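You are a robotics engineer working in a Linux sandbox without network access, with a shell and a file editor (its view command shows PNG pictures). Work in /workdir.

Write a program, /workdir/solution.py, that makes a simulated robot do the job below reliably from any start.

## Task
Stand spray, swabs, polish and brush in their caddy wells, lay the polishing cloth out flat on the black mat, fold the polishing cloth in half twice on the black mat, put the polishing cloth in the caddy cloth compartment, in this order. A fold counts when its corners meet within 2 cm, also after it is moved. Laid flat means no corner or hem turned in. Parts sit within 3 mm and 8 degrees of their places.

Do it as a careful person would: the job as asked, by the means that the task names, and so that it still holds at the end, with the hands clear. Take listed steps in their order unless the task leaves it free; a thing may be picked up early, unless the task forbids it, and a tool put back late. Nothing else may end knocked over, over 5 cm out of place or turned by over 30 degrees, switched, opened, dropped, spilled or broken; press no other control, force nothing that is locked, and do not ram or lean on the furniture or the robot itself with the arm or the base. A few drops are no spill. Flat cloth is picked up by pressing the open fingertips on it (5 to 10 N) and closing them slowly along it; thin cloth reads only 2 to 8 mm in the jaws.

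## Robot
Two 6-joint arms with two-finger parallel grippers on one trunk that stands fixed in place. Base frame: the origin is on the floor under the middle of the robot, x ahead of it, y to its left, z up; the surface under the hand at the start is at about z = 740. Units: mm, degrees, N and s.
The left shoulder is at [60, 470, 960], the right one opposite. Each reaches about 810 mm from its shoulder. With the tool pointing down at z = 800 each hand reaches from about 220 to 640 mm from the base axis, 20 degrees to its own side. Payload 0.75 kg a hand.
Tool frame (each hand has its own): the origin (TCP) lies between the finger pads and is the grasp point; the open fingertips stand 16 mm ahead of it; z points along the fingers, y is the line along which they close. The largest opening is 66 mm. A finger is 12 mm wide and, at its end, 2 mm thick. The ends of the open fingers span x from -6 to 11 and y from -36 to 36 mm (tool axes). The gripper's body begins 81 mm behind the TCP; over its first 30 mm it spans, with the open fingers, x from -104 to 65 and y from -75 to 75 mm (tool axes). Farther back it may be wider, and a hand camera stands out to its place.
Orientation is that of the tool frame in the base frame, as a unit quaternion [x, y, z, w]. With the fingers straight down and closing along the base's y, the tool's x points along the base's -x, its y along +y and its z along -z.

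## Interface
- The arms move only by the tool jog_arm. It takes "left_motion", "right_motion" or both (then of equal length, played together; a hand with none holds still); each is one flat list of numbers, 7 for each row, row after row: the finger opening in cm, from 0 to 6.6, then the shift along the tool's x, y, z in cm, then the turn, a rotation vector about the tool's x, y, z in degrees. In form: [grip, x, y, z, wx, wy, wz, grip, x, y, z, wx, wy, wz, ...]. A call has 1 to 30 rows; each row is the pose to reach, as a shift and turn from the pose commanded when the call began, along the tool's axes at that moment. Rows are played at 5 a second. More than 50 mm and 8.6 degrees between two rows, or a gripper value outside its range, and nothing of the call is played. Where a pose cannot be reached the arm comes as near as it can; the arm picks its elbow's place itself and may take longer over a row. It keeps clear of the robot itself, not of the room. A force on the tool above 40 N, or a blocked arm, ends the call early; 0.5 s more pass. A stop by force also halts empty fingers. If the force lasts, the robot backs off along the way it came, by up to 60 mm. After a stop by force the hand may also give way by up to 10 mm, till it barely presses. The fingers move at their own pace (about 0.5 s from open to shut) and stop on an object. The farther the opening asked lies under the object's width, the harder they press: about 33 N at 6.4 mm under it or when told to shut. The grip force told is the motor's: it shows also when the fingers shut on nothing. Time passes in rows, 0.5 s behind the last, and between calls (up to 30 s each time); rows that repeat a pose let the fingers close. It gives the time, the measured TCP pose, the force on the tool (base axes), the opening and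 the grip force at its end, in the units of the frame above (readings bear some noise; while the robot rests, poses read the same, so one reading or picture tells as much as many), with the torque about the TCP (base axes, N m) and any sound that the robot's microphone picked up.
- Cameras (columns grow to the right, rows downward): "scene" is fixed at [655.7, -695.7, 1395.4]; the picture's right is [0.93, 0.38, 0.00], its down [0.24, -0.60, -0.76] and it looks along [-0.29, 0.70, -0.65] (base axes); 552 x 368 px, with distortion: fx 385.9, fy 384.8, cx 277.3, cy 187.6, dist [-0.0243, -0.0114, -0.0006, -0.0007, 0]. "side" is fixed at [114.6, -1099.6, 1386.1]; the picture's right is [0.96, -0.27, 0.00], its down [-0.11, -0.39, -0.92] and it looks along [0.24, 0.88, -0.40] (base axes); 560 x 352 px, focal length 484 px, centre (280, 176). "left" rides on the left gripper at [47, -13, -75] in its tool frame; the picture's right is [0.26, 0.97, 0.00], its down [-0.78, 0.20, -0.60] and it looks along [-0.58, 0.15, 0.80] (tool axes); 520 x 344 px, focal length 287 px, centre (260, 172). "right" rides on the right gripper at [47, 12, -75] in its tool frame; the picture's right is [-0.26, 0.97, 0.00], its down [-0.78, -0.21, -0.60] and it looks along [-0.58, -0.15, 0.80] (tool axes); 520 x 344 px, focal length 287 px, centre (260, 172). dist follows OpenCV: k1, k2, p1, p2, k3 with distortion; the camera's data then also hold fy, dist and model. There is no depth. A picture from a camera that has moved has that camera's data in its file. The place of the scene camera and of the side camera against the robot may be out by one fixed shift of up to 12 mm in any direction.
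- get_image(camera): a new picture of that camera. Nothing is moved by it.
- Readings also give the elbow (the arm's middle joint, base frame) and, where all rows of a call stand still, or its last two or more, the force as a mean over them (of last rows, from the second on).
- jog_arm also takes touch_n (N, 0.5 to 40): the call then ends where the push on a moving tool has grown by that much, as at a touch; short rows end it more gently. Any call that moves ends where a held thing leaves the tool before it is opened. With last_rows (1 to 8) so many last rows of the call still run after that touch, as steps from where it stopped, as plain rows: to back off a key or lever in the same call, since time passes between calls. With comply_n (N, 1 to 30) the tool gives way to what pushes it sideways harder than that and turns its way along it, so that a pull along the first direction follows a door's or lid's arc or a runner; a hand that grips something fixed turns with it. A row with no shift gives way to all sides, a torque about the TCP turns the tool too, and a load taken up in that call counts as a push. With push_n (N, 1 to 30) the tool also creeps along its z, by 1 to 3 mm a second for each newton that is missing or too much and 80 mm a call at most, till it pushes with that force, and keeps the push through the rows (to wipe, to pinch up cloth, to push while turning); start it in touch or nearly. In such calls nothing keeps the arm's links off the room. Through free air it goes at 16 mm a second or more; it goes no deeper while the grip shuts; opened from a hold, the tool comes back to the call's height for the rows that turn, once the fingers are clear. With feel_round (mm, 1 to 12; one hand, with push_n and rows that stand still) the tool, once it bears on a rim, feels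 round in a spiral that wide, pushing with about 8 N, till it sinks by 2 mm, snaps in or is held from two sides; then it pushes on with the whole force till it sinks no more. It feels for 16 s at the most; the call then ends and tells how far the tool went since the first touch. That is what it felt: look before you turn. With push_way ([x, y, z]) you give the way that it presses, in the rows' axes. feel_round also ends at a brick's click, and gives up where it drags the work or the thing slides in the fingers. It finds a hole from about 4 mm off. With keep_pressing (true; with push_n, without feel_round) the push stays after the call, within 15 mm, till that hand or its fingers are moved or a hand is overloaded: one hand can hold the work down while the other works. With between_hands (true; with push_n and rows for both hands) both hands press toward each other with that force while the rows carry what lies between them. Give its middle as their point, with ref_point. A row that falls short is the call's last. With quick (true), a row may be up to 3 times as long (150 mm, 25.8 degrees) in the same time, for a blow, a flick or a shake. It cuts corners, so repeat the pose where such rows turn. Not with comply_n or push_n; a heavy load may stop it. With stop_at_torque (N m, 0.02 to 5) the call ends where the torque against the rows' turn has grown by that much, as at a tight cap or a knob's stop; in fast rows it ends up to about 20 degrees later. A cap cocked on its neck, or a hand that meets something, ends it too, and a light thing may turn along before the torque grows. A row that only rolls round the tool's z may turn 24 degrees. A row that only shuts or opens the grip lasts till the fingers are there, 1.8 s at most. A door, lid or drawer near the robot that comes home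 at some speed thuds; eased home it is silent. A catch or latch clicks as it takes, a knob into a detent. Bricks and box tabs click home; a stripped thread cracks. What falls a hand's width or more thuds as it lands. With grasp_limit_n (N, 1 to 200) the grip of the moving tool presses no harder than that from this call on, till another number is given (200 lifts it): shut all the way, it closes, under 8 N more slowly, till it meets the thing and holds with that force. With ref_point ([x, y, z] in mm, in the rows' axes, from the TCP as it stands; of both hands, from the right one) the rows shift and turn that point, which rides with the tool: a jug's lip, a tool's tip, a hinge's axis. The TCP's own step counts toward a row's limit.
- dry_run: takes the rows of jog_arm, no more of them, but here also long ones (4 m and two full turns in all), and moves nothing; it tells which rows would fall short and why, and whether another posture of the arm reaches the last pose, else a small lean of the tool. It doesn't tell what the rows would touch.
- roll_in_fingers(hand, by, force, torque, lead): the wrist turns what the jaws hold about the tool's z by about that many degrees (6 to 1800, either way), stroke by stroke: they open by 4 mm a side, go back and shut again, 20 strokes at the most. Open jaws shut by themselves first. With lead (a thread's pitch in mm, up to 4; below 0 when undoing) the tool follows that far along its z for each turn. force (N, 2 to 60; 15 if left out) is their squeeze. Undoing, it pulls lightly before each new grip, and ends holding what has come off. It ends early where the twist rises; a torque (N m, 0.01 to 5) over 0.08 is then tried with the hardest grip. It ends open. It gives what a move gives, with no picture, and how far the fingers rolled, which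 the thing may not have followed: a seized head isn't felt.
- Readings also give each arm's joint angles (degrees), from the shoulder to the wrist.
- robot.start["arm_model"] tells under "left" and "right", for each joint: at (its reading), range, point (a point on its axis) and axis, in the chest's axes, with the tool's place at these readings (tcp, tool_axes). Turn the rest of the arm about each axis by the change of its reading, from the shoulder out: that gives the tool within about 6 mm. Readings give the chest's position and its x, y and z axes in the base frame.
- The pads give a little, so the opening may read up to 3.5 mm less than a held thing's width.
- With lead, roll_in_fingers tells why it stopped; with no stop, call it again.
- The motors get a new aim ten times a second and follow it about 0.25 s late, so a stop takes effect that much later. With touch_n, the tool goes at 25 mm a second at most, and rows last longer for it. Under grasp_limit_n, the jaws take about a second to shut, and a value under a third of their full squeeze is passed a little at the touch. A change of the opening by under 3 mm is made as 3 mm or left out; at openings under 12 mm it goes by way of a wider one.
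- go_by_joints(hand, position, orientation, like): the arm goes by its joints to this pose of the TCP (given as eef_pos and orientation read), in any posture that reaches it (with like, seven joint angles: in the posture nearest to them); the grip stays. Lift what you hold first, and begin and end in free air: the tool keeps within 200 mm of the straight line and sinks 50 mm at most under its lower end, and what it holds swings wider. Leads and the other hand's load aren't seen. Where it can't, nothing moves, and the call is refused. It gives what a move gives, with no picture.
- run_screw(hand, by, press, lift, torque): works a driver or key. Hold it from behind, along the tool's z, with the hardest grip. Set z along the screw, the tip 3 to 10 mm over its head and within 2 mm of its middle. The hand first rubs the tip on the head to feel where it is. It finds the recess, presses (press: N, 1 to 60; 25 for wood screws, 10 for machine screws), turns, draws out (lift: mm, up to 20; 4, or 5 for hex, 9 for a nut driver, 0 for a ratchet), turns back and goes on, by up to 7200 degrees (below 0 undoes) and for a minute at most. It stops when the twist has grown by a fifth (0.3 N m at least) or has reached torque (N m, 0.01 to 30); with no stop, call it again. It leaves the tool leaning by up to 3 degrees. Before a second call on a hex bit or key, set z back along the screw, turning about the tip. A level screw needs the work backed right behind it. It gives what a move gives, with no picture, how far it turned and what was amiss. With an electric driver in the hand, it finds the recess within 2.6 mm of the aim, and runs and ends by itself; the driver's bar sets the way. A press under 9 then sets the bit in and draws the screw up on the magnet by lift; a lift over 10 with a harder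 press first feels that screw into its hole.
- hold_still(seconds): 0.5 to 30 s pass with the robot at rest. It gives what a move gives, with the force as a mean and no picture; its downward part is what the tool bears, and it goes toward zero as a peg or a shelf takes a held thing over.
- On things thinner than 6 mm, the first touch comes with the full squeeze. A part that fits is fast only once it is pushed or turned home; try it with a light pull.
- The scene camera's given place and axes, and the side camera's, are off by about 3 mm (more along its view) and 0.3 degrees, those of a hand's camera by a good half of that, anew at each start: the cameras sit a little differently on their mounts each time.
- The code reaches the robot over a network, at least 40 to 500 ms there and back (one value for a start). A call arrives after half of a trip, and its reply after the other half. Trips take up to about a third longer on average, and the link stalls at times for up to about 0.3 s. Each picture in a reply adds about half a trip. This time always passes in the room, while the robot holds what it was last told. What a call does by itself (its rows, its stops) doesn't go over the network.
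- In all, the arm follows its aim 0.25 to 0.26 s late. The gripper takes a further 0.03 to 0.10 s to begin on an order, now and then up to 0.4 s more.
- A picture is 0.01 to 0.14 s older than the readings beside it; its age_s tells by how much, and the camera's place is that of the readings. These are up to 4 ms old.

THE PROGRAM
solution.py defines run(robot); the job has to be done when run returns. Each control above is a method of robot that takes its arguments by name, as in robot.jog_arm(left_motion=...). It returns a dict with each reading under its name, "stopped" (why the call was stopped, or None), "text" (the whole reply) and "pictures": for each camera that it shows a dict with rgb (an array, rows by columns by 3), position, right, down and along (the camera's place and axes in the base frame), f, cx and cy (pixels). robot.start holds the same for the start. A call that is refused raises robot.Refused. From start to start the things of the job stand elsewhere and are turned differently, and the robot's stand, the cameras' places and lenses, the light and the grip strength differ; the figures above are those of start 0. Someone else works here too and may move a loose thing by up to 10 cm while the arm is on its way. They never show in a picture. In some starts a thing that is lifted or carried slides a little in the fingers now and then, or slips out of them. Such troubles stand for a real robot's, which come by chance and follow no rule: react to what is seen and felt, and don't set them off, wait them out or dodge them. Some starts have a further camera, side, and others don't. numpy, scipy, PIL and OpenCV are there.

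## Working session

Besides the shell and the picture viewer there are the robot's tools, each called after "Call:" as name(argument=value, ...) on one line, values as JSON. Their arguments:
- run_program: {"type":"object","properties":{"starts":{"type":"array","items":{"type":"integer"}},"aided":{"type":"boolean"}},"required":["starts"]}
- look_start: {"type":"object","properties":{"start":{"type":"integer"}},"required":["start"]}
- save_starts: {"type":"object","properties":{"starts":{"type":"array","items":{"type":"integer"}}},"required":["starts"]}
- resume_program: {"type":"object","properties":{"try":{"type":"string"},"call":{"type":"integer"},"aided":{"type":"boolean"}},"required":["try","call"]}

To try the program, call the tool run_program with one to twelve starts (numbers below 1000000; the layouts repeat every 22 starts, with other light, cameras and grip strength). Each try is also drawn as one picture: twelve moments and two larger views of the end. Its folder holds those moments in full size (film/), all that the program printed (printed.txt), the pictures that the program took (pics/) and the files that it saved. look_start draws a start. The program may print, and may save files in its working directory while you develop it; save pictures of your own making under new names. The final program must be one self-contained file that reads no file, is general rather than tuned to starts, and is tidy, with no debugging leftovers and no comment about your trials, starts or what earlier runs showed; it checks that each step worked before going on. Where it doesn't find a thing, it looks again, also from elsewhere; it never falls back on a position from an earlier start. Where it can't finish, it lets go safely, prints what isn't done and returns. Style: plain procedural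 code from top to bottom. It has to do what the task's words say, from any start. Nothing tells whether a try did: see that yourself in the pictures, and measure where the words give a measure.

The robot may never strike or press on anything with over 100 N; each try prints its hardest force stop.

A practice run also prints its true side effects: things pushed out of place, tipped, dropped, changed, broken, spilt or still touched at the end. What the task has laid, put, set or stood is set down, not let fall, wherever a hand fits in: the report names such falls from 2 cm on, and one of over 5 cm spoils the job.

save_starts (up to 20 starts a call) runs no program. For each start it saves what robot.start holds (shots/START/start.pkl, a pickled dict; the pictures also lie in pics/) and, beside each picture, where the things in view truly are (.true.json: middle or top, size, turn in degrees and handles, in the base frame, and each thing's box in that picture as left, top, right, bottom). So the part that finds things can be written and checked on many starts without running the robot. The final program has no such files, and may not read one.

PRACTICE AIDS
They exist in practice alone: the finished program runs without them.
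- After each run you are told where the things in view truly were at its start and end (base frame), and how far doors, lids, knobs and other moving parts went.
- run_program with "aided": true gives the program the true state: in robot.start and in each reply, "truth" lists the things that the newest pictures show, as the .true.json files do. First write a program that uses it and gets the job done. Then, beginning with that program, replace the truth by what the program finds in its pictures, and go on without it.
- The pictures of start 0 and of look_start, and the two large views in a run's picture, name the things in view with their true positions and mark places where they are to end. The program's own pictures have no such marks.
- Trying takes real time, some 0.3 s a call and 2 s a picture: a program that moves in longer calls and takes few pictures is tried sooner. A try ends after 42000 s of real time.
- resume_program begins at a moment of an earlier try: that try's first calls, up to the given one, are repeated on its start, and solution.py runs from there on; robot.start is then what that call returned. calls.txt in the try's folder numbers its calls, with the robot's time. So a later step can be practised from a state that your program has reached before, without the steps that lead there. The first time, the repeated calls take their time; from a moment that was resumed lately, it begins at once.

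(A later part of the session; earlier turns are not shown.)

```bash
cd /workdir && cat src/c_hands.py
```

```text
# ---------------------------------------------------------------- handling cloth
# A grip is the place of the fingertips on the table with the tool's yaw and lean: (xy, yaw, lean).

# balls that enclose a hand: middle in the tool's frame, and radius
HAND_BALLS = np.array([(-80, 0, -112, 30), (0, -40, -95, 34), (0, 40, -95, 34), (45, 0, -85, 20),
                       (0, 0, -150, 45), (0, 0, -200, 45), (0, 0, -40, 26)], float)
PLATFORM_FRONT, PLATFORM_TOP = 173.0, 848.0
SIGN = {"left": 1, "right": -1}
# height of the fingertips when they close on a ridge, and how much higher they move along it
RIDGE, HOP = 15.0, 12.0


def hand_gap(first, second):
    a, b = (p + HAND_BALLS[:, :3] @ axes.T for p, axes in (first, second))
    return (norm(a[:, None] - b) - HAND_BALLS[:, 3] - HAND_BALLS[:, 3:]).min()


def room_between(goals):
    """The free room between the hands at their (position, axes), both truly and as the robot reads them."""
    return min(hand_gap(*goals.values()), hand_gap(*(as_read(hand, *goal) for hand, goal in goals.items())))


def tip_pose(grip, height=0.0):
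    """The tool pose whose lowest fingertip edge is this high over the grip's place."""
    xy, yaw, lean = grip
    axes = tool_axes(yaw, lean)
    return at(xy, TABLE + height) - TIP * axes[:, 2] - np.interp(lean, [-0.15, 0.15], [-6, 9]) * axes[:, 0], axes


def clear_of_room(p, axes, lowest=CADDY_TOP):
    """The hand's body keeps off the robot's platform and the caddy, and elsewhere well above lowest."""
    middles, radii = p + HAND_BALLS[:-1, :3] @ axes.T, HAND_BALLS[:-1, 3:]
    over_caddy = (np.abs(to_frame(frame("caddy"), middles)) < CADDY_HALF + radii).all(1)
    x, _, z = (middles - radii).T
    return (z > np.where(x < PLATFORM_FRONT, PLATFORM_TOP, np.where(over_caddy, CADDY_TOP, lowest) + 12)).all()


def grip_options(hand, xy, yaws, turn=0.0, end=None):
    """The grips at a place that the hand reaches and can then turn on its way to end, each with a cost."""
    now, later, options = outward(hand, xy), outward(hand, xy if end is None else end), []
    for yaw in now + wrap(np.asarray(yaws) - now):
        twist = max(abs(yaw - now), abs(yaw + turn - later))
        for lean in np.radians(np.arange(-28, 41, 4)) if twist < 2.6 else []:
            poses = [tip_pose((xy, yaw, lean), height) for height in (0, 50)]
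            if all(reachable(hand, *goal) for goal in poses) and clear_of_room(*poses[0]):
                options.append((abs(lean) + lean ** 2 + 0.05 * twist ** 2, (xy, yaw, lean)))
    return sorted(options, key=lambda option: option[0])


def best_grips(options, room=17.0, heights=()):
    """The cheapest grips of one or two hands that leave this room between them, also at these heights, or None."""
    for choice in sorted(product(*options.values()), key=lambda choice: sum(cost for cost, _ in choice)):
        grips = {hand: grip for hand, (_, grip) in zip(options, choice)}
        poses = ({hand: air_pose(hand, grip, height) if height else tip_pose(grip) for hand, grip in grips.items()}
                 for height in (0, *heights))
        if len(grips) == 1 or all(room_between(goals) > room for goals in poses):
            return grips
    return None


def air_pose(hand, grip, height, way=None, roll=0.0):
    """Holds the fingertips over a grip's place, tipped towards the heading way by roll, or as reach demands."""
    p, axes = tip_pose(grip, height)
    tip, out = p + TIP * axes[:, 2], outward(hand, p)
    way = out if way is None else way
    limits = -0.6, max(0.6, roll + 0.1)
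    tips = (tipped(tipped(axes, way, np.clip(angle, *limits)), out, abs(angle - np.clip(angle, *limits)))
            for angle in sorted(np.arange(-1.48, 1.5, 0.04), key=lambda angle: abs(angle - roll)))
    poses = ((tip - TIP * option[:, 2], option) for option in tips)
    return next((goal for goal in poses if reachable(hand, *goal) and (height > 60 or clear_of_room(*goal, TABLE))), (p, axes))


def shifted(grips, shift):
    return {hand: (xy + shift, yaw, lean) for hand, (xy, yaw, lean) in grips.items()}


def between(first, last, share):
    """Grips part of the way from first to last; the line between two hands turns rather than shortens."""
    middles = [np.mean([grip[0] for grip in grips.values()], 0) for grips in (first, last)]
    grips = {}
    for hand in first:
        a, b = first[hand][0] - middles[0], last[hand][0] - middles[1]
        arm = direction(heading(a) + share * wrap(heading(b) - heading(a))) * (norm(a) + share * (norm(b) - norm(a)))
        grips[hand] = (middles[0] + share * (middles[1] - middles[0]) + arm,
                       *(u + share * (v - u) for u, v in zip(first[hand][1:], last[hand][1:])))
    return grips


def nudge(shifts, speed):
    """Moves each hand by its shift."""
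    move({hand: [(aim(hand)[0] + shift, aim(hand)[1])] for hand, shift in shifts.items()}, speed)


def lower(goals, slope=UP):
    """Takes the hands down a slope to their (position, axes) while working off the sideways error."""
    drop = max(pose(hand)[0][2] - goal[0][2] for hand, goal in goals.items())
    for height in np.linspace(drop, 0, int(max(drop, 0) / 7) + 2)[1:]:
        for hand in goals:
            rebase(hand, 0.7, 0.4)
        move({hand: [(p + height * slope, axes)] for hand, (p, axes) in goals.items()}, 45 * norm(slope))


def press(hand, force):
    """Presses the fingertips down; they stay pressed until the hand is moved."""
    play({hand: [(*aim(hand), S.opening[hand])] * 10}, push_n=force,
         push_way=[float(v) for v in -S.command[hand][1][2]])


def work_fingers(hands, opening, force, anchor=np.zeros(3)):
    """Slowly takes the pressing fingertips to an opening; the finger on the side of anchor stays where it is."""
    for _ in range(3):
        count = int(max(abs(grip_width(hand) - opening) for hand in hands) / 4.5) + 2
        rows = {hand: [(aim(hand)[0] + anchor * (grip_width(hand) - width) / 2, aim(hand)[1], width)
                       for width in [*np.linspace(grip_width(hand), opening, count)[1:], opening]] for hand in hands}
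        if not play(rows, **({"push_n": force} if force else {})):
            break


def hover(cloth, grips, opening, radius):
    """Brings the fingertips over their places, after a look at the outline within a radius of each.

    Returns the poses just above the cloth, or None if it is no longer there.
    """
    move({hand: [air_pose(hand, grip, 170), air_pose(hand, grip, 115)] for hand, grip in grips.items()},
         openings={hand: opening for hand in grips})
    shifts = {hand: sight_shift(look(hand), cloth, grip[0], radius) for hand, grip in grips.items()}
    dbg("shifts", shifts)
    if any(shift is None for shift in shifts.values()):
        return None
    goals = {hand: tip_pose((xy + shifts[hand], yaw, lean), 6) for hand, (xy, yaw, lean) in grips.items()}
    move({hand: [(p + 35 * UP, axes)] for hand, (p, axes) in goals.items()})
    return goals


def touch_down(goals, force):
    lower(goals)
    for hand in goals if force else []:
        press(hand, force)
    dbg("pressed", {hand: (pose(hand)[0] - goals[hand][0], S.opening[hand] and snap(hand) and "") for hand in goals})


def rise(goals, height, speed=40.0):
    """Lifts pressing hands off the table, to this height above their (position, axes)."""
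    nudge({hand: height * UP for hand in goals}, speed)
    for hand in goals:
        rebase(hand, 0.8, 0.3)
    move({hand: [(p + height * UP, axes)] for hand, (p, axes) in goals.items()}, speed)


def put_back(goals, opening):
    """Sets down what the fingers have caught, and spreads it out again."""
    lower(goals)
    work_fingers(goals, 16.0, 0)
    for hand in goals:
        press(hand, 6.0)
    work_fingers(goals, opening, 6.0)
    rise(goals, 28)


def pinch(cloth, grips, opening, radius, force=7.0, thickest=5.0, anchor=np.zeros(3)):
    """Presses the open fingertips on the cloth and closes them along it; tells whether every hand holds it."""
    def holds(most):
        return all(0.7 < grip_width(hand) < most for hand in grips)

    goals = hover(cloth, grips, opening, radius)
    if not goals:
        return False
    touch_down(goals, force)
    work_fingers(grips, 0.0, force, anchor)
    goals = {hand: (p + anchor * opening / 2, axes) for hand, (p, axes) in goals.items()}
    if max(map(grip_width, grips)) > thickest:
        dbg("thick", [grip_width(hand) for hand in grips])
        play({hand: [(*aim(hand), 0.0)] * 10 for hand in grips})
    dbg("shut", [grip_width(hand) for hand in grips])
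    if holds(thickest + 1):
        rise(goals, 28)
    if holds(thickest):
        return True
    dbg("TRY put back", [grip_width(hand) for hand in grips], mism())
    put_back(goals, opening + 10)
    return False


def plan_ridge(first, last):
    """The left hand's pose over its grip first that lets the right hand come nearest, and that one's grips up to last."""
    (spine, left_yaw, _), (hem, yaw, _) = first, last
    way = at(unit(hem - spine), 0)
    tip = at(spine, TABLE + 28) + 3 * way
    leaned = [rot(roll * way) @ tipped(tool_axes(left_yaw), heading(way), angle)
              for roll, angle in product((0, 0.15, -0.15, 0.3), np.arange(0.8, 0.2, -0.04))]
    raised = [(tip - TIP * axes[:, 2], axes) for axes in leaned]
    raised = [goal for goal in raised if reachable("left", *goal) and clear_of_room(*goal, TABLE)]

    def beside(lefts, xy):
        return next(((left, grip) for (_, grip), left in product(grip_options("right", xy, [yaw]), lefts)
                     if room_between({"left": left, "right": tip_pose(grip, RIDGE + HOP)}) > 22), None)

    for xy in np.linspace(spine + 40 * way[:2], hem, 16):
        if choice := beside(raised, xy):
            return choice[0], [found[1] for xy in np.linspace(xy, hem, 4)[:-1] if (found := beside(choice[:1], xy))] + [last]
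    return tip_pose(first, 28), [last]


def cloth_beyond(hand, out):
    """How far the cloth reaches beyond the pressing fingertips in the direction out."""
    p, axes = pose(hand)
    tip = p + TIP * axes[:, 2] + (9 if axes[2, 0] < 0 else -6) * axes[:, 0]
    lines = tip + np.arange(-18, 19, 6)[:, None, None] * axes[:, 1] + np.arange(0, 14, 0.5)[:, None] * out
    return 0.5 * np.median((cloth_layers([snap(hand)], lines, tip[2] - 1)[0] > 0.35).sum(1))


def pinch_spine(goal, out):
    """The left hand pinches a fold right at its edge, as farther in it would get the top layer alone."""
    p, axes = goal
    for attempt in range(5):
        left = {"left": (p, axes)}
        go("left", left["left"][0] + 22 * UP, axes, 80, 35.0)
        touch_down(left, 6.0)
        beyond = cloth_beyond("left", out)
        dbg("TRY beyond", beyond)
        if beyond > 6 and attempt < 2:
            rise(left, 14)
            p = p + min(beyond - 3.5, 5) * out
            continue
        work_fingers(left, 0.0, 6.0)
        dbg("shut", grip_width("left"), snap("left") and "", snap("right") and "", mism())
        if 2.15 < grip_width("left") < 6:
            rise(left, 22)
            return True
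        p = p + (2 if grip_width("left") > 0.7 and beyond > 2 else -4) * out
        put_back(left, 41.0)
    return False


def walk_ridge(stations):
    """The right hand closes on a ridge at each of these grips in turn; tells whether it ends up holding two layers.

    A thicker reading shows that a layer has buckled beside the ridge.
    """
    p, axes = tip_pose(stations[0], RIDGE + HOP + 2)
    go("right", p - 26 * axes[:, 2], axes, 80, 40.0)
    for grip in stations:
        right, last = {"right": tip_pose(grip, RIDGE)}, grip is stations[-1]
        go("right", *tip_pose(grip, RIDGE + HOP + 2), 60)
        lower(right)
        settle(right)
        dbg("air", pose("right")[0] - right["right"][0], snap("right") and "")
        work_fingers(right, 0.0 if last else 3.0, 0)
        dbg("step", grip_width("right"), snap("right") and "", mism())
        buckled = grip_width("right") > 5.15
        if last and not buckled and grip_width("right") > 2.8:
            return True
        rise(right, HOP)
        work_fingers(right, 40.0, 0)
        if buckled:
            break
    return False


def pinch_both_layers(cloth, grips):
    """The left hand lifts a spine into a ridge, and the right hand carries this on, pinch by pinch, to the open edge.

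    So both layers bend at the same place. Returns None if both hands hold, else the kind of failure.
    """
    goals = hover(cloth, grips, 35.0, 170)
    if not goals:
        return "miss"
    seen = {hand: shifted(grips, (goals[hand][0] - tip_pose(grips[hand])[0])[:2])[hand] for hand in HANDS}
    way = at(unit(seen["right"][0] - seen["left"][0]), 0)
    raised, stations = plan_ridge(*seen.values())
    aside = aim("right")[0] + 25 * way + 10 * UP, aim("right")[1]
    go("right", *aside)
    if not pinch_spine(goals["left"], -way):
        return "miss"
    go("left", *raised, 40)
    settle({"left": raised}, 2.5, 2)
    dbg("TRY tip", int(np.degrees(np.arccos(-raised[1][2, 2]))), [int(norm(xy - seen["left"][0])) for xy, _, _ in stations], mism())
    if walk_ridge(stations):
        return None
    move({"right": [(aim("right")[0] + 24 * UP + 8 * way, aim("right")[1]), aside]}, 60)
    put_back({"left": goals["left"]}, 50.0)
    return "slip"


def stroke(cloth, grips, shifts):
    """Presses the shut fingertips on the cloth and draws it along by each hand's shift; tells whether it was there."""
    goals = hover(cloth, grips, 0.0, 80)
    if goals:
        touch_down(goals, 4.0)
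        nudge(shifts, 30)
        rise({hand: (p + shifts[hand], axes) for hand, (p, axes) in goals.items()}, 28, 20)
    return bool(goals)


def stretch(cloth, places, inset, distance):
    """Presses the shut fingertips inside a left and a right place of the outline, and draws each out by distance.

    They ease off before they rise, or the cloth would be left askew. Tells whether the hands reach the places.
    """
    out, options = at(unit(places[0] - places[1]), 0), {}
    for hand, place in zip(HANDS, places):
        xy, end = (place + (share * distance - inset) * SIGN[hand] * out[:2] for share in (0, 0.8))
        options[hand] = [(cost, (xy, *grip[1:])) for cost, grip in grip_options(hand, end, [outward(hand, xy)])[:2]]
    grips = best_grips(options)
    if goals := grips and hover(cloth, grips, 0.0, 60):
        touch_down(goals, 8.0)
        nudge({hand: distance * SIGN[hand] * out for hand in HANDS}, 12)
        S.reading = S.robot.hold_still(seconds=2)
        dbg("ironed", mism())
        nudge({hand: -11 * SIGN[hand] * out for hand in HANDS}, 20)
        rise({hand: (p + (distance - 11) * SIGN[hand] * out, axes) for hand, (p, axes) in goals.items()}, 28, 20)
    return bool(grips)


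def carry(stations, way, speed):
    """Takes the holding hands through stations of (grips, height, roll towards the heading way)."""
    move({hand: [air_pose(hand, grips[hand], height, way, roll) for grips, height, roll in stations]
          for hand in stations[0][0]}, speed)
    for hand in stations[0][0]:
        rebase(hand, 0.5, 0.3)


def drag_lay(grips, ends, way, path):
    """Lifts pinched cloth till it hangs, and lays it out behind the hands as they come back against the heading way.

    The path holds their distances from the ends, their heights and their rolls.
    """
    reach, top, _ = path[0]
    above = shifted(ends, min(reach, 210) * direction(way))
    carry([(grips, top / 2, 0), (grips, top, 0)], way, 90)
    carry([(between(grips, above, share), top, 0) for share in (0.25, 0.5, 0.75, 1)], way, 90)
    for index, (distance, height, roll) in enumerate(path):
        distance = next((d for d in range(distance, distance - 60, -10) if all(
            reachable(hand, *air_pose(hand, grip, height, way)) for hand, grip in shifted(ends, d * direction(way)).items())), distance)
        carry([(shifted(ends, distance * direction(way)), height, roll)], way, 80)
        if index == 0:
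            S.reading = S.robot.hold_still(seconds=1)
        if index in (0, len(path) - 1): dbg("hang" if index == 0 else "lay", [grip_width(hand) for hand in grips], mism(way))


def let_go(ends, way, height=7.0, roll=0.35):
    """Lowers the pinched cloth, opens the fingers and draws them back."""
    goals = {hand: air_pose(hand, grip, height, way, roll) for hand, grip in ends.items()}
    lower(goals)
    work_fingers(ends, 24.0, 0)
    backs = {hand: 30 * axes[:, 2] * reachable(hand, p - 20 * axes[:, 2], axes) for hand, (p, axes) in goals.items()}
    move({hand: [(at(p - backs[hand], p[2] + 42), axes)] for hand, (p, axes) in goals.items()}, 60)


def smooth_out(ends, inward):
    """Sets a pinched hem down and spreads it out.

    The fingertips land moving towards the heading inward, so that the hem stays behind instead of turning under.
    """
    sweep = 14 * at(direction(inward), 0)
    goals = {hand: tip_pose(grip, 5.0) for hand, grip in shifted(ends, sweep[:2]).items()}
    lower(goals, UP - sweep / 22)
    work_fingers(ends, 16.0, 0)
    for hand in ends:
        press(hand, 6.0)
    dbg("down", mism())
    work_fingers(ends, 56.0, 6.0)
    rise(goals, 50, 80)
```

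```bash
cd /workdir && cat src/d_cloth.py src/z_main.py
```

```text
# ---------------------------------------------------------------- spreading the cloth

# distance from the end, height and roll of the hands while they lay down what hangs from them
SPREAD_PATH = ((360, 285, 0), (265, 230, 0), (75, 45, 0), (0, 28, 0))
HALF_PATH = ((205, 160, 0), (145, 125, 0.2), (35, 25, 0.4), (0, 18, 0.6))
QUARTER_PATH = ((190, 155, 0.7), (145, 115, 0.7), (90, 68, 0.7), (35, 25, 0.5), (0, 18, 0.5))
HEM, INSET, ALONG_HEM = 5.0, 23.0, 8.0
ASKEW, BACKWARDS = 0.52, 3.17


def on_mat(x, y):
    """The place x behind the nearest line of the mat on which the hands work, and y left of its middle."""
    return from_frame(frame("mat"), (max(20 - MAT_HALF[0], 242 - frame("mat")[0]) + x, y))


def best_y():
    """How far left of the mat's middle both hands work best, with the fingers clear of the caddy."""
    return np.clip(-40 - frame("mat")[1], -25, 10)


def within_reach(hand, xy):
    arm = xy - SHOULDER[hand][:2]
    return xy - unit(arm) * max(norm(arm) - 565, 0)


def lies_on_mat(cloth):
    return (np.abs(to_frame(frame("mat"), cloth.edge)) < MAT_HALF + 4).all()


def hem_end(corner, sign):
    """A corner as the end of the hem that leaves it anticlockwise (1) or clockwise (-1).

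    Gives the point, and the headings along that hem and across it.
    """
    return corner.point, corner.bisector - sign * np.pi / 4, corner.bisector + sign * np.pi / 4


def pinch_place(point, along, across):
    """Where to pinch beside the end of a hem, and the yaws that close across the hem."""
    return point + ALONG_HEM * direction(along) + INSET * direction(across), [along, along + np.pi]


def pull(cloth, corner, end):
    """Draws a corner over the mat to the place end; tells whether a hand could reach it."""
    for hand, sign in product(("right", "left"), (1, -1)):
        goal = within_reach(hand, end)
        turn = np.clip(0.7 * wrap(frame("mat")[2] - 0.9 - corner.bisector), -0.8, 0.8)
        grips = best_grips({hand: grip_options(hand, *pinch_place(*hem_end(corner, sign)), turn, goal)})
        if grips:
            if pinch(cloth, grips, 35.0, 45, thickest=9):
                ends = {hand: (goal, grips[hand][1] + turn, 0.0)}
                carry([(between(grips, ends, share), 25, 0) for share in (0.3, 0.6, 1)], None, 100)
                smooth_out(ends, hem_end(corner, sign)[2] + turn)
            return True
    return False


def uncurl(cloth):
    """Draws the cloth's nearest lobe away from its raised edge, so that a corner curled under there trails out.

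    The edge is raised where some view shows cloth outside it. Returns the step's name, or None if there is no
    such edge within reach.
    """
    tip = cloth.edge[cloth.edge[:, 0] < cloth.edge[:, 0].min() + 22].mean(0)
    xy = tip + 26 * unit(cloth.middle - tip)
    outside = np.fmax.reduce(cloth_layers(cloth.views, cloth.edge - 6 * cloth.inward, TABLE + 2))
    raised = cloth.edge[(outside > 0.5) & (norm(cloth.edge - tip) < 65)]
    if len(raised) < 12:
        return None
    away = unit(unit(cloth.middle - xy) + 2 * unit(xy - raised.mean(0)))
    xy = xy + 4 * away
    dbg("TRY uncurl", len(raised), int(np.degrees(heading(away))), local(xy, heading(away), tip))
    for hand in HANDS[::-1]:
        if grips := best_grips({hand: grip_options(hand, xy, [outward(hand, xy)])}):
            return "uncurl" if stroke(cloth, grips, {hand: 50 * at(away, 0)}) else "miss"
    return None


def make_hold(score, places, length, facing, crosswise=None, thickest=9.0):
    """Two places to lift the cloth by, anticlockwise, with the promise of laying it flat and the length between them.

    crosswise is the added cost of closing along the hem rather than across it; None rules that out.
    """
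    crosswise = 0.4 if crosswise is None and not facing else crosswise
    return SimpleNamespace(score=score, places=places, length=length, facing=facing, crosswise=crosswise,
                           thickest=thickest)


def spread(cloth, hold, goal=None):
    """Lifts the cloth at two places and lays it out on the mat; returns the step's name, or None if out of reach.

    A hem that faces the robot stays on its side. Otherwise the hands go away from the robot, so that the
    corners that hang lowest come to lie where they are best reached.
    """
    yaw = frame("mat")[2] + (0 if hold.facing else 0.15)
    middle = on_mat(25, best_y()) if hold.facing else on_mat(max(275, 545 - on_mat(0, 0)[0]), best_y() + 20)
    middle, yaw = goal or (middle, yaw)
    for hands in (HANDS,) if hold.facing else (HANDS[::-1], HANDS):
        places, options, turns, corners = dict(zip(hands, hold.places)), {}, {}, {}
        if abs(wrap(heading(places["left"][0] - places["right"][0]) - np.pi / 2)) > 1.75:
            continue
        for hand in HANDS:
            point, along, across = places[hand]
            corners[hand] = middle + SIGN[hand] * hold.length / 2 * direction(yaw + np.pi / 2)
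            turns[hand] = wrap(yaw - SIGN[hand] * np.pi / 2 - along)
            options[hand] = grip_options(hand, *pinch_place(point, along, across), turns[hand], corners[hand])
            if hold.crosswise is not None:
                options[hand] += [(cost + hold.crosswise, grip) for cost, grip in
                                  grip_options(hand, *pinch_place(point, across, along), turns[hand], corners[hand])]
        grips = best_grips(options, 23.0, (160, 285))
        if grips:
            S.held = [grip[0] for grip in grips.values()]
            if not pinch(cloth, grips, 35.0, 45, thickest=hold.thickest):
                return "miss"
            ends = {hand: (from_frame(np.r_[corners[hand], turns[hand]], xy - places[hand][0]), start + turns[hand], 0)
                    for hand, (xy, start, _) in grips.items()}
            level = best_grips({hand: grip_options(hand, xy, [end]) for hand, (xy, end, _) in ends.items()})
            way = yaw if hold.facing else yaw + np.pi
            drag_lay(grips, level or ends, way, SPREAD_PATH)
            if level:
                smooth_out(level, way)
            else:
                let_go(ends, yaw, roll=0.0)
            S.held = list(corners.values())
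            return "spread" if hold.facing else "turn"
    return None


def find_holds(cloth, corners):
    """Pairs of places at which two hands might lift the cloth.

    Best are both ends of a hem, then a corner and a place along its hem, then any two tips far apart.
    """
    holds, count = [], len(cloth.edge)

    def add(weights, score, places, length):
        holds.extend(make_hold(weight * score, places, length, facing) for weight, facing in zip(weights, (True, False)))

    for a, b in permutations(corners, 2):
        arc, chord, places = (b.index - a.index) % count, norm(a.point - b.point), [hem_end(a, 1), hem_end(b, -1)]
        likely = np.exp(-((arc - SIDE + 8) / 40) ** 2) * ramp(chord, 130, 245) ** 2 * ramp(chord, SIDE + 20, SIDE + 8)
        add((1.6, 0.6), likely * a.quality * b.quality, places, SIDE - 3)
        if arc < count / 2 and chord > 180:
            add((0.006, 0.02), (chord / SIDE) ** 2 * (0.5 + a.quality + b.quality), places, min(chord - 15, 335))
    for corner, sign, arc in product(corners, (1, -1), range(280, 160, -22)):
        hem = cloth.edge[(corner.index + sign * np.arange(arc)) % count]
        along = heading(hem[-30] - hem[-1])
        place = (hem[-1], along, along - sign * np.pi / 2)
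        innermost = pinch_place(*place)[0] + 16 * direction(place[2])
        if cv2.pointPolygonTest(cloth.edge.astype(np.float32), tuple(innermost), True) > 4:
            score = corner.quality * (arc / 280) ** 2 * ramp(norm(hem[-1] - hem[0]) / arc, 0.88, 0.97)
            add((0.07, 0.25), score, [hem_end(corner, sign), place][::sign], arc)
    return [hold for hold in holds if hold.score > 0.001]


def side_hold(cloth, box, side, score, facing, deeper=0.0, **options):
    """A hold at the ends of the straight part of the outline's near (0) or far (2) side, or that much deeper."""
    along = heading(box.corners[side] - box.corners[side - 1])
    across = along + np.pi / 2
    onward, off = to_frame(np.r_[box.corners[side], along], cloth.edge).T
    first, last = (cloth.edge[(sign * onward - 4 * np.abs(off)).argmax()] + deeper * direction(across) for sign in (-1, 1))
    places = [(first, along, across), (last, along + np.pi, across)]
    return make_hold(score, places, min(norm(last - first), SIDE) - 3, facing, **options)


def near_side_whole(box, most):
    return box.sides[::2].min() > SIDE - 18 and max(box.hollow, *box.dents[::3]) < most


def open_up(cloth, box, last, dice):
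    """Takes one step with a cloth that does not lie flat; returns its name.

    The places that were held last count for less, as they did not lead to a flat cloth. A turn has
    brought fresh corners near, so the next step spreads the cloth from there.
    """
    corners = find_corners(cloth)
    for corner in corners:
        fresh = min([ramp(norm(corner.point - xy), 40, 100) for xy in S.held], default=1)
        corner.blunt = corner.quality < 0.5
        corner.quality = (corner.quality + 0.05) * (0.3 + 0.7 * fresh) * dice.uniform(0.8, 1)
    corners.sort(key=lambda corner: -corner.quality)
    S.held = []
    dbg("corners", [(c.point, round(c.quality, 2), true_corner(c.point)) for c in corners if c.quality > 0.1 or true_corner(c.point)])
    for corner in corners if last in (None, "uncurl") else []:
        inward = cloth.middle - corner.point
        if inward[0] > max(0.65 * norm(inward), 55 if last is None else 35):
            if corner.blunt and last is None and (step := uncurl(cloth)):
                return step
            if pull(cloth, corner, on_mat(55, min(to_frame(frame("mat"), corner.point)[1] + 140, 120))):
                return "pull"
    holds = find_holds(cloth, corners)
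    if last == "turn" and cloth.share > 0.6:
        holds.append(side_hold(cloth, box, 0, 0.08, True))
    elif last in ("draw", "iron") and cloth.share > 0.85:
        holds.append(side_hold(cloth, box, 0, 9, near_side_whole(box, 13) and dice.random() < 0.7))
    holds.sort(key=lambda hold: -hold.score * (0.02 if last == "turn" and not hold.facing else 1))
    for rank, hold in enumerate(holds):
        labels = [true_corner(place[0]) for place in hold.places]
        if step := spread(cloth, hold):
            dbg("hold", rank, hold.score, int(hold.length), labels)
            return step
    if any(pull(cloth, corner, on_mat(100, 0) + 0.3 * (corner.point - cloth.middle)) for corner in corners):
        return "pull"
    raise Unfinished("the cloth lies out of reach")


def draw_flat(cloth, box):
    """Draws the cloth away by its far corners, which unrolls the near hem; tells whether there was room for it."""
    _, right, left, _ = box.corners
    along = unit(left - right)
    away = np.array([along[1], -along[0]])
    depth = to_frame(np.r_[(left + right) / 2, heading(away)], cloth.edge)[:, 0]
    near = (depth < -SIDE / 2) & (cloth.inward @ away > 0.6)
    distance = np.clip(2 * (SIDE + depth[near].max()) + 20, 40, 110) if near.any() else 110
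    x, y = to_frame(frame("mat"), (left + right) / 2)
    x = next(x for x in np.arange(min(x + distance, MAT_HALF[0] - 70), -400, -4)
             if norm(from_frame(frame("mat"), (x - SIDE / 2, best_y() + SIDE / 2)) - SHOULDER["left"][:2]) < 626)
    distance = x - to_frame(frame("mat"), (left + right) / 2)[0]
    y += np.clip(best_y() - y, -distance / 3, distance / 3)
    yaw = heading(away) + np.clip(wrap(frame("mat")[2] - heading(away)), -distance / 600, distance / 600)
    goal, now = np.r_[from_frame(frame("mat"), (x, y)), yaw], np.r_[(left + right) / 2, heading(away)]
    grips, shifts = {}, {}
    for hand, back in product(HANDS, range(110, 10, -8)):
        place = np.array([-back, SIGN[hand] * (norm(left - right) / 2 - 14)])
        start, end = from_frame(now, place), from_frame(goal, place + [0, SIGN[hand] * (SIDE - norm(left - right)) / 2])
        options = grip_options(hand, end, [outward(hand, end)])
        if options and options[0][1][2] < 0.65 and reachable(hand, *tip_pose((start, *options[0][1][1:]))):
            grips[hand], shifts[hand] = (start, *options[0][1][1:]), at(end - start, 0)
    dbg("draw_flat", distance, {hand: (to_frame(now, grips[hand][0]), shifts[hand]) for hand in grips})
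    if distance < 25 or len(grips) < 2:
        return False
    if stroke(cloth, grips, shifts):
        S.held = [xy + distance * away for xy in S.held]
    return True


def is_flat(cloth, box, slack):
    """No corner or hem is turned in, and no side falls short by more than slack."""
    return (cloth.share > 0.94 and box.hollow < 10 and box.dents.max() < 12 and box.sides.min() > SIDE - slack
            and lies_on_mat(cloth))


def flatten(cloth, box, history):
    """Takes one step with a cloth that lies nearly flat; returns its name, or None if none is of use.

    Ironing takes out the creases between the ends of the shorter diagonal.
    """
    recent = list(takewhile(lambda step: step in ("draw", "iron"), history[::-1]))
    S.ironed = S.ironed if "iron" in recent else []
    far_side_whole = box.sides[1] > SIDE - 28 and box.dents[1:3].max() < (24 if "turn" in history else 12)
    if cloth.share > 0.8 and far_side_whole and not (near_side_whole(box, 9) and lies_on_mat(cloth)):
        if recent.count("draw") < 2 and draw_flat(cloth, box):
            return "draw"
    if cloth.share < 0.92 or box.dents[::3].max() > 14 or box.dents.max() > 24:
        return None
    diagonals = norm(box.tips[:2] - box.tips[2:])
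    right = diagonals.argmin()
    slack = (box.sides.min() < SIDE - 14 or box.hollow > 10 or box.dents.max() > 12
             or right not in S.ironed and diagonals.min() < SIDE * np.sqrt(2) - 10)
    if slack and S.ironed.count(right) < 2 and stretch(cloth, box.tips[[right + 2, right]], 9, 24):
        S.ironed.append(right)
        return "iron"
    return None


# ---------------------------------------------------------------- folding and stowing the cloth

def line_grips(line, insets, end, across_end, wider=0.0):
    """Grips at the ends of a fold's line (left end first), and the same grips with the line's middle at end."""
    across = heading(line[0] - line[1])
    turn = wrap(across_end - across)
    places = {hand: xy - SIGN[hand] * inset * direction(across) for hand, xy, inset in zip(HANDS, line, insets)}
    span = norm(places["left"] - places["right"]) + wider
    ends = {hand: end + SIGN[hand] * span / 2 * direction(across_end) for hand in HANDS}
    grips = best_grips({hand: grip_options(hand, places[hand], [across, across + np.pi], turn, ends[hand])
                        for hand in HANDS}, 24.0)
    return grips, grips and {hand: (ends[hand], yaw + turn, lean * (hand == "left"))
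                             for hand, (_, yaw, lean) in grips.items()}


def fold_first(cloth, box):
    """Lifts the cloth by the middles of its side hems and lays it down doubled; returns the step's name.

    It is laid askew, so that both hands reach the next fold's line.
    """
    near_right, far_right, far_left, near_left = box.corners
    way = frame("mat")[2] - ASKEW
    middle = on_mat(np.clip(410 - on_mat(0, 0)[0], 135, 150), np.clip(-50 - frame("mat")[1], -24, -12))
    end = middle - SIDE / 4 * direction(way)
    creased = np.sign(np.mean([(xy - cloth.middle) @ direction(box.yaw) for xy in S.held] or [0]))
    line = [(near + far) / 2 + creased * 0.35 * np.clip(296 - side, 0, 12) * unit(far - near)
            for near, far, side in ((near_left, far_left, box.sides[2]), (near_right, far_right, box.sides[0]))]
    dbg("line", creased, box.sides)
    grips, ends = line_grips(line, (HEM, HEM), end, way + np.pi / 2)
    if not grips:
        return None
    if not pinch(cloth, grips, 34.0, 170):
        return "miss"
    drag_lay(grips, ends, way, HALF_PATH)
    let_go(ends, way, roll=0.6)
    S.held, S.hem_way = [grip[0] for grip in ends.values()], way
    return "fold1"


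def straighten(cloth, box):
    """Draws the ends of the doubled cloth apart, nearer to its shorter side; tells whether the hands reach them."""
    across, along = to_frame(np.r_[cloth.middle, box.yaw], cloth.edge).T
    for line in (np.clip(2 * (box.sides[3] - box.sides[1]), -40, 25), 0):
        ends = cloth.edge[[(SIGN[hand] * along - 2 * np.abs(across - line)).argmax() for hand in HANDS]]
        if stretch(cloth, ends, 20, (SIDE - norm(ends[0] - ends[1])) / 2 + 20):
            return True
    return False


def fold_second(cloth, box):
    """The left hand takes the spine and the right hand both layers of the open edge; returns the step's name."""
    near_right, far_right, far_left, near_left = box.corners
    spine, hem = (near_left + near_right) / 2, (far_left + far_right) / 2 + unit(far_left - far_right)
    end = on_mat(max(150, 400 - on_mat(0, 0)[0]), np.clip(-45 - frame("mat")[1], -60, 80))
    grips, ends = line_grips([spine, hem], (2.5, 17.0), end, BACKWARDS - np.pi / 2, 8.0)
    if not grips:
        return None
    if failure := pinch_both_layers(cloth, grips):
        return failure
    dbg("half", [grip_width(hand) for hand in HANDS], snap("left") and "", mism())
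    drag_lay(grips, ends, BACKWARDS, QUARTER_PATH)
    snap("left"); snap("right")
    let_go(ends, BACKWARDS, roll=0.5)
    S.held = [grip[0] for grip in ends.values()]
    return "fold2"


def unfold(cloth, box, folds, misses):
    """Opens the last fold again: spreads the cloth from the free hem of its top layer. Returns the step's name.

    Two layers in the jaws would stay folded, so after such a miss the hands pinch deeper and the other way round.
    """
    facing = direction(box.yaw)[0] < 0.4
    deeper = 12.5 * ((folds == 2) + 2 * (not facing) + misses)
    hold = side_hold(cloth, box, 2, 9, facing, deeper, crosswise=0.8 * (-1) ** misses,
                     thickest=2.95 if folds == 1 and misses < 2 else 9.0)
    goal = (on_mat(14 + deeper, np.clip(40 - frame("mat")[1], 0, 105)), -0.24) if folds == 2 else None
    step = spread(cloth, hold, goal)
    dbg("TRY unfold", facing, deeper, int(hold.length), step)
    if step == "spread" and folds == 2:
        S.hem_way, step = goal[1] - np.pi / 2, "unfold"
    return step


def trail(points, towards):
    """The headings that a cloth takes up while it is drawn along these points."""
    headings = [towards]
    for step in np.diff(points, axis=0):
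        headings.append(headings[-1] + norm(step) / 140 * np.sin(heading(step) - headings[-1]))
    return np.array(headings)


def stow(cloth, box):
    """Takes the folded cloth by its closed corner and draws it over the wall into the compartment."""
    closed, _, loose, _ = box.corners
    towards, final = heading(closed - loose), frame("caddy")[2] + np.pi / 4
    inner, force, height = 30.0, 4.0, 42.0
    opening, inward = inner + 10, -direction(towards)
    xy = closed + (inner - opening / 2) * inward
    start = closed + inner * inward
    end = from_frame(frame("caddy"), COMPARTMENT + [78, 84] - 0.5 * inner)
    routes = []
    for x, y in product(range(-150, -20, 10), range(-160, -20, 20)):
        via = from_frame(frame("caddy"), (x, y))
        points = np.r_[np.linspace(start, via, 9), np.linspace(via, end, 9)[1:]]
        headings = trail(points, towards)
        routes.append((300 * abs(headings[-1] - final) + norm(via - start) + norm(end - via), points, headings))
    _, points, headings = min(routes, key=lambda route: route[0])
    dbg("route", to_frame(frame("caddy"), points[[0, 8, 16]]).ravel(), np.degrees(headings[[0, 8, 16]] - final))
    grips = best_grips({"left": grip_options("left", xy, [towards - np.pi / 2], final - towards, end)})
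    if grips and pinch(cloth, grips, opening, 100, force, 9, at(inward, 0)):
        _, yaw, lean = grips["left"]
        ends = {"left": (end, yaw + final - towards, 0.0)}
        carry([({"left": (point, yaw + now - towards, lean * max(1 - k / 6, 0))}, height, 0.4 * ramp(k, 8, 13))
               for k, (point, now) in enumerate(zip(points, headings))], final, 60)
        dbg("lay", grip_width("left"), mism())
        let_go(ends, final, 16, 0.4)
    return bool(grips)


def is_half(cloth, box):
    return 0.44 < cloth.share < 0.56 and box.depth < 158 and 280 < box.width < 310 and box.dents.max() < 13


def is_quarter(cloth, box):
    return 0.235 < cloth.share < 0.29 and max(box.depth, box.width) < 168 and box.dents[2] < 12 and box.dents.max() < 20


def in_compartment(cloth):
    dbg("in_compartment", to_frame(frame("caddy"), cloth.middle) - COMPARTMENT, (to_frame(frame("caddy"), cloth.edge) - COMPARTMENT).min(0), (to_frame(frame("caddy"), cloth.edge) - COMPARTMENT).max(0))
    return (np.abs(to_frame(frame("caddy"), cloth.middle) - COMPARTMENT) < 45).all()


def fold_and_stow_cloth():
    """Looks at the cloth, takes the step that its shape calls for, and looks again."""
    folds, history, dice = 0, [], np.random.default_rng(0)
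    S.held, S.ironed, S.hem_way = [], [], frame("mat")[2] - ASKEW
    for _ in range(V["steps"]):
        park(*HANDS)
        loosen("caddy", 3, 0.02)
        cloth = see_cloth()
        if not cloth:
            raise Unfinished("the cloth was not found")
        folds = min(folds, 0 if cloth.share > 0.7 else 1 if cloth.share > 0.38 else 2)
        box = fit_box(cloth, (frame("mat")[2], S.hem_way, BACKWARDS)[folds])
        misses = len(list(takewhile(lambda step: step == "miss", history[::-1])))
        last = history[-1 - misses] if len(history) > misses else None
        report(history, cloth, box); checkpoint(str(len(history)), history=history, folds=folds)
        if stop_here(history, cloth, box) or folds == 2 and in_compartment(cloth):
            return
        if last != "turn" and (step := flatten(cloth, box, history)):
            folds = 0
        elif last != "turn" and is_flat(cloth, box, 19) and (step := fold_first(cloth, box)):
            folds = 1
        elif folds and last in ("fold1", "straighten") and misses < 3 and is_half(cloth, box) and (step := fold_second(cloth, box)):
            folds = 2 if step == "fold2" else 1
        elif last in ("fold2", "stow") and is_quarter(cloth, box) and stow(cloth, box):
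            step = "stow"
        elif folds == 1 and (last == "slip" or box.sides[1::2].min() < 286 and history[-2:] != 2 * ["straighten"]) and straighten(cloth, box):
            step = "straighten"
        elif folds and misses < 4 and (step := unfold(cloth, box, folds, misses)):
            folds *= step in ("miss", "unfold")
        else:
            folds, step = 0, open_up(cloth, fit_box(cloth, frame("mat")[2]), last, dice)
        history.append(step)
    raise Unfinished("the cloth is not folded and stowed")


# ---------------------------------------------------------------- the job

def set_down():
    """Lowers whatever a hand still holds till it bears on something, and lets go of it."""
    for hand in HANDS:
        if S.opening[hand] < 1 and grip_width(hand) > 0.7:
            creep(hand, at(pose(hand)[0], TABLE + TIP + 8), aim(hand)[1], 6, free_above=np.inf)
            set_grip(hand, min(grip_width(hand) + 22, OPEN))


def run(robot):
    begin(robot); variant(STARTS.index(START))
    try:
        park(*HANDS)
        find_mat()
        find_caddy()
        for name in BOTTLES:
            stand_bottle(name)
        fold_and_stow_cloth()
    except (Unfinished, robot.Refused) as reason:
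        set_down()
        undone = [name for name in BOTTLES if name not in S.filled] + ["polishing cloth"]
        print(f"Not done: {', '.join(undone)} ({reason})")
    park(*HANDS)
```

```bash
cd /workdir && cat src/c_see.py dev/v.py dev/common.py dev/tail.py dev/build.sh
```

```text
# ---------------------------------------------------------------- seeing the cloth

SIDE = 298.0
CELL = 1.5


def cloth_colour(view):
    """How much each pixel looks like the light blue cloth, also where it has a pale sheen or is overexposed."""
    r, g, b = np.moveaxis(view.rgb / view.light[..., None], -1, 0)
    blue = np.maximum(ramp(b - r, 0.12, 0.42), ramp(b - r, 0.1, 0.2) * ramp(view.light, 150, 190))
    glare = ramp(view.raw[..., 2] * 1.0, 235, 250) * ramp(view.raw[..., 1] * 1.0 - view.raw[..., 0], 10, 25)
    return np.maximum(blue * ramp(b - g, -0.05, 0.05) * ramp(g - r, 0.03, 0.13), glare)


def cloth_layers(views, xy, z):
    """For each view, how cloth-coloured these points look; nan where it does not see them."""
    layers = []
    for view in views:
        pixels = project(view, at(xy, z))
        layers.append(np.where(sample(view.free, pixels) > 0.99, sample(cloth_colour(view), pixels), np.nan))
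    return np.array(layers)


def map_cloth(views, z=TABLE + 2):
    """The anticlockwise outline, in steps of 1 mm, of what all views show as cloth at this height, or None."""
    grid = table_grid(frame("mat")[:2] + [20, 60], (380, 440), CELL)
    shown = (np.nan_to_num(np.fmin.reduce(cloth_layers(views, grid, z))) > 0.5).astype(np.uint8)
    for operation, size in ((cv2.MORPH_OPEN, 3), (cv2.MORPH_CLOSE, 5)):
        shown = cv2.morphologyEx(shown, operation, np.ones((size, size), np.uint8))
    contours = cv2.findContours(shown, cv2.RETR_EXTERNAL, cv2.CHAIN_APPROX_NONE)[0]
    contour = max(contours, key=cv2.contourArea, default=None)
    if contour is None or cv2.contourArea(contour) * CELL ** 2 < 3000:
        return None
    edge = gaussian_filter1d(grid[contour[:, 0, 1], contour[:, 0, 0]], 1.2, axis=0, mode="wrap")
    if cv2.contourArea(edge.astype(np.float32), True) < 0:
        edge = edge[::-1]
    length = np.r_[0, np.cumsum(norm(np.diff(edge, axis=0)))]
    edge = np.stack([np.interp(np.arange(length[-1]), length, column) for column in edge.T], -1)
    inward = unit(np.roll(edge, -2, 0) - np.roll(edge, 2, 0))[:, ::-1] * [-1, 1]
    edge -= CELL / 2 * inward
    moments = cv2.moments(edge.astype(np.float32))
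    unseen = np.isnan(cloth_layers(views, edge - 5 * inward, z)).all(0)
    return SimpleNamespace(views=views, edge=edge, inward=inward, unseen=edge[unseen], share=moments["m00"] / SIDE ** 2,
                           middle=np.array([moments["m10"], moments["m01"]]) / moments["m00"])


def see_cloth():
    """Maps the cloth with both hands' cameras, and looks again where its outline leaves their sight."""
    cloth = map_cloth([snap("scene")])
    guess, apart, views = cloth.middle if cloth else frame("mat")[:2], 70.0, []
    for _ in range(3):
        for hand in HANDS:
            across = direction(outward(hand, guess) + np.pi / 2)
            for shift in (-apart, apart):
                views.append(calibrate(snap_at(hand, at(guess + shift * across, TABLE), 400, row=0.05)))
            park(hand)
        cloth = map_cloth(views)
        if cloth and len(cloth.unseen) < 8:
            break
        guess, apart = (cloth.unseen.mean(0), apart) if cloth else (frame("mat")[:2], 2 * apart)
    return cloth


def sight_shift(view, cloth, point, radius):
    """How far the outline round a point lies from where it was mapped; None if the cloth is no longer there."""
    lines = cloth.edge[:, None] + cloth.inward[:, None] * np.arange(-11.75, 12, 0.5)[:, None]
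    profiles = cloth_layers([view], lines, TABLE + 2)[0]
    seen = np.isfinite(profiles).all(1)
    found = seen & (profiles[:, :3].mean(1) < 0.3) & (profiles[:, -3:].mean(1) > 0.7)
    dbg("sight_shift", view.name, seen.sum(), found.sum())
    if found.sum() < 0.45 * seen.sum():
        return None
    found &= norm(cloth.edge - point) < radius
    normals, depths = cloth.inward[found], 12 - 0.5 * (profiles[found] > 0.5).sum(1)
    return np.linalg.solve(normals.T @ normals + 8 * np.eye(2), normals.T @ depths)


def fit_line(points):
    """A point on the line through these points, and its direction from the first to the last."""
    middle = points.mean(0)
    along = np.linalg.svd(points - middle, full_matrices=False)[2][0]
    return middle, along * np.sign(along @ (points[-1] - points[0]))


def crossing(first, second):
    (a, u), (b, v) = first, second
    return a + u * np.linalg.lstsq(np.c_[u, -v], b - a, rcond=None)[0][0]


def fit_box(cloth, way):
    """The outline as a four-sided figure, seen along about the heading way.

    Gives the least rectangle's yaw, depth and width; the corners (near right, far right, far left, near left),
    the outline's tips next to them, how far these fall short and the distance from each tip to the next;
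    and the depth of the outline's deepest hollow.
    """
    middle, _, angle = cv2.minAreaRect(cloth.edge.astype(np.float32))
    yaw = way + wrap(4 * (np.radians(angle) - way)) / 4
    local = to_frame(np.r_[middle, yaw], cloth.edge)
    half = np.abs(local).max(0)
    nearest = np.c_[half + local, half - local].argmin(1)
    lines = []
    for side in range(4):
        points = cloth.edge[nearest == side]
        kept = points if len(points) > 20 else cloth.edge
        for _ in range(4):
            a, u = fit_line(kept)
            off = np.abs((kept - a) @ [u[1], -u[0]])
            kept = kept[off <= np.percentile(off, 88)]
        lines.append((a, u))
    corners = np.array([crossing(lines[side], lines[(side + 1) % 4]) for side in range(4)])
    tips = cloth.edge[(cloth.edge @ direction(yaw + np.radians([-135, -45, 45, 135]))).argmax(0)]
    hull = cv2.convexHull(cloth.edge.astype(np.float32))
    return SimpleNamespace(yaw=yaw, depth=2 * half[0], width=2 * half[1], corners=corners, tips=tips,
                           dents=norm(cloth.edge[:, None] - corners).min(0), sides=norm(np.roll(tips, -1, 0) - tips),
                           hollow=max(cv2.pointPolygonTest(hull, tuple(point), True) for point in cloth.edge[::3]))


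def find_corners(cloth):
    """The points of the outline, each with how much it looks like one of the cloth's own corners lying flat."""
    edge, count = cloth.edge, len(cloth.edge)
    ahead, behind = unit(np.roll(edge, -18, 0) - edge), unit(edge - np.roll(edge, 18, 0))
    bend = np.arctan2(behind[:, 0] * ahead[:, 1] - behind[:, 1] * ahead[:, 0], (ahead * behind).sum(1))
    disc = table_grid((0, 0), (12, 12), 1.0).reshape(-1, 2)
    disc = disc[norm(disc) < 12]
    corners = []
    for i in np.flatnonzero((bend > 0.45) & (bend == maximum_filter1d(bend, 31, mode="wrap"))):
        lines = [fit_line(edge[(i + sign * np.arange(5, 26)) % count]) for sign in (1, -1)]
        point = crossing(*lines) if norm(crossing(*lines) - edge[i]) < 10 else edge[i]
        angle, bisector = np.arccos(np.clip(lines[0][1] @ lines[1][1], -1, 1)), unit(lines[0][1] + lines[1][1])
        inside = unit(disc) @ bisector > np.cos(angle / 2)
        wrong = np.abs(cloth_layers(cloth.views, point + disc, TABLE + 2) - inside).mean(1)
        wrong = wrong[np.isfinite(wrong)].mean() if np.isfinite(wrong).any() else 0.2
        quality = 1 / (1 + ((angle - np.pi / 2) / 0.35) ** 2) / (1 + (wrong / 0.1) ** 3)
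        corners.append(SimpleNamespace(index=i, point=point, bisector=heading(bisector), quality=quality))
    return corners
STARTS=[437,438,432,439,423,421,422,424,425,427,428,431]
def variant(k):
    V.update(steps=16)
    dbg('variant',V)
def stop_here(history,cloth,box):
    return len(_LOG)>520
def run(robot):
    begin(robot); variant(STARTS.index(START))
    park(*HANDS); find_mat(); find_caddy(); snap('scene')
    near={n:truth(TRUE[n]) and (np.abs(to_frame(frame('mat'),truth(TRUE[n])['centre']))<MAT_HALF+45).all() for n in BOTTLES}
    for n in BOTTLES:
        if near[n]: stand_bottle(n)
    fold_and_stow_cloth()


import os
START=int(os.getcwd().split('start')[-1].split('_')[0]) if 'start' in os.getcwd() else 0
V={}
def mism(way=None):
    snap('scene'); t=truth('polishing')
    if not t: return ''
    c=np.array(t['own_corners']); d=lambda i,j:int(norm(c[i]-c[j]))
    out='D%d,%d,%d,%d,%d,%d top%d'%(d(0,3),d(1,2),d(0,1),d(3,2),d(0,2),d(1,3),t['top_z']-740)
    if way is not None:
        l=np.c_[to_frame(np.r_[c[:,:2].mean(0),way],c),c[:,2]-740]; out+=' '+''.join('(%d,%d,%d)'%tuple(np.round(p)) for p in l)
    return out
def true_corner(p,r=25):
    t=truth('polishing')
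    if not t: return ''
    d=norm(np.array(t['own_corners'])[:,:2]-p); return 'c%d:%d'%(d.argmin(),d.min()) if d.min()<r else ''
def report(history,cloth,box):
    I=lambda v:','.join('%d'%round(x) for x in v); m=mism(box.yaw if cloth.share<0.56 and history[-1:] and history[-1][:4] in('fold','stow') else None); t=truth('polishing')
    dbg('SEE',(history or ['-'])[-1],'s%.2f'%cloth.share,'%dx%d'%(box.depth,box.width),'S'+I(box.sides),'d'+I(box.dents),'h%d'%box.hollow,'o%.2f'%t['lies_open'] if t else '',m,'|',np.degrees(box.yaw),to_frame(frame('mat'),cloth.middle),tcloth())
def local(xy,way,near):
    snap('scene'); t=truth('polishing')
    if not t: return ''
    c=np.array(t['own_corners']); c=c[norm(c[:,:2]-near).argmin()]; return '(%d,%d,%d)'%(*np.round(to_frame(np.r_[xy,way],c)),c[2]-740)
def stop_here(*a): return False

# ================= development harness
import pickle as _pickle, traceback as _tb, time as _time
np.set_printoptions(precision=1, suppress=True, linewidth=220)
_LOG = []; _OUT = []
def dbg(*a):
    s = f"[{len(_LOG)} t{S.reading['time_s']:.0f}] " + " ".join(f"{x:.2f}" if isinstance(x, (float, np.floating)) else str(x) for x in a)
    _OUT.append(s)
    if getattr(S, 'echo', False): print(s)
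def truth(name):
    for t in getattr(S, 'truth', []):
        if t['name'].startswith(name): return t
def tcloth():
    t = truth('polishing')
    return (np.array(t['own_corners']).astype(int).tolist(), t['lies_open'], t['top_z']) if t else None
TRUE = {'spray': 'spray', 'swabs': 'swab', 'polish': 'polish b', 'brush': 'lens'}
def checkpoint(name, **extra):
    dbg('CHECKPOINT', name); _pickle.dump(({k: v for k, v in vars(S).items() if k not in ('robot', 'views')}, extra), open(f'cp_{name}.pkl', 'wb'))
def restore(robot, path):
    st, extra = _pickle.load(open('/workdir/runs/' + path, 'rb')); vars(S).update(st); S.robot = robot; return extra
class _Proxy:
    def __init__(self, robot):
        self._r = robot; self.start = robot.start; self.Refused = robot.Refused
        S.truth = robot.start.get('truth', [])
    def __getattr__(self, name):
        def call(**kw):
            r = getattr(self._r, name)(**kw)
            if 'truth' in r: S.truth = r['truth']
            slim = dict(r); slim['pictures'] = {k: {a: b for a, b in p.items() if a != 'rgb'} for k, p in r.get('pictures', {}).items()}
            if name != 'dry_run':
                _LOG.append((name, kw, slim))
                extra = [l for l in r.get('text', '').split('\n') if l and not l.startswith(('left_', 'right_', 'chest', 'time_s', 'taken', 'stops so far', 'stopped in', 'left joints', 'right joints'))]
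                if extra or r.get('stopped'): dbg('   REPLY', r.get('stopped'), extra)
            return r
        return call
_run = run
def run(robot):
    t0 = _time.time()
    try: _run(_Proxy(robot))
    except Exception:
        _OUT.append(_tb.format_exc()); print(_tb.format_exc()[-60:])
    finally:
        _OUT.append(f'real {_time.time() - t0:.0f}')
        _pickle.dump((robot.start, _LOG, {k: v for k, v in vars(S).items() if k not in ('robot', 'views')}), open('log.pkl', 'wb')); open('dbg.txt', 'w').write('\n'.join(_OUT) + '\n')
#!/bin/bash
# usage: build.sh files...   (dev build with harness)
cd /workdir; cat "$@" dev/tail.py > solution.py; python3 -m py_compile solution.py && date
```

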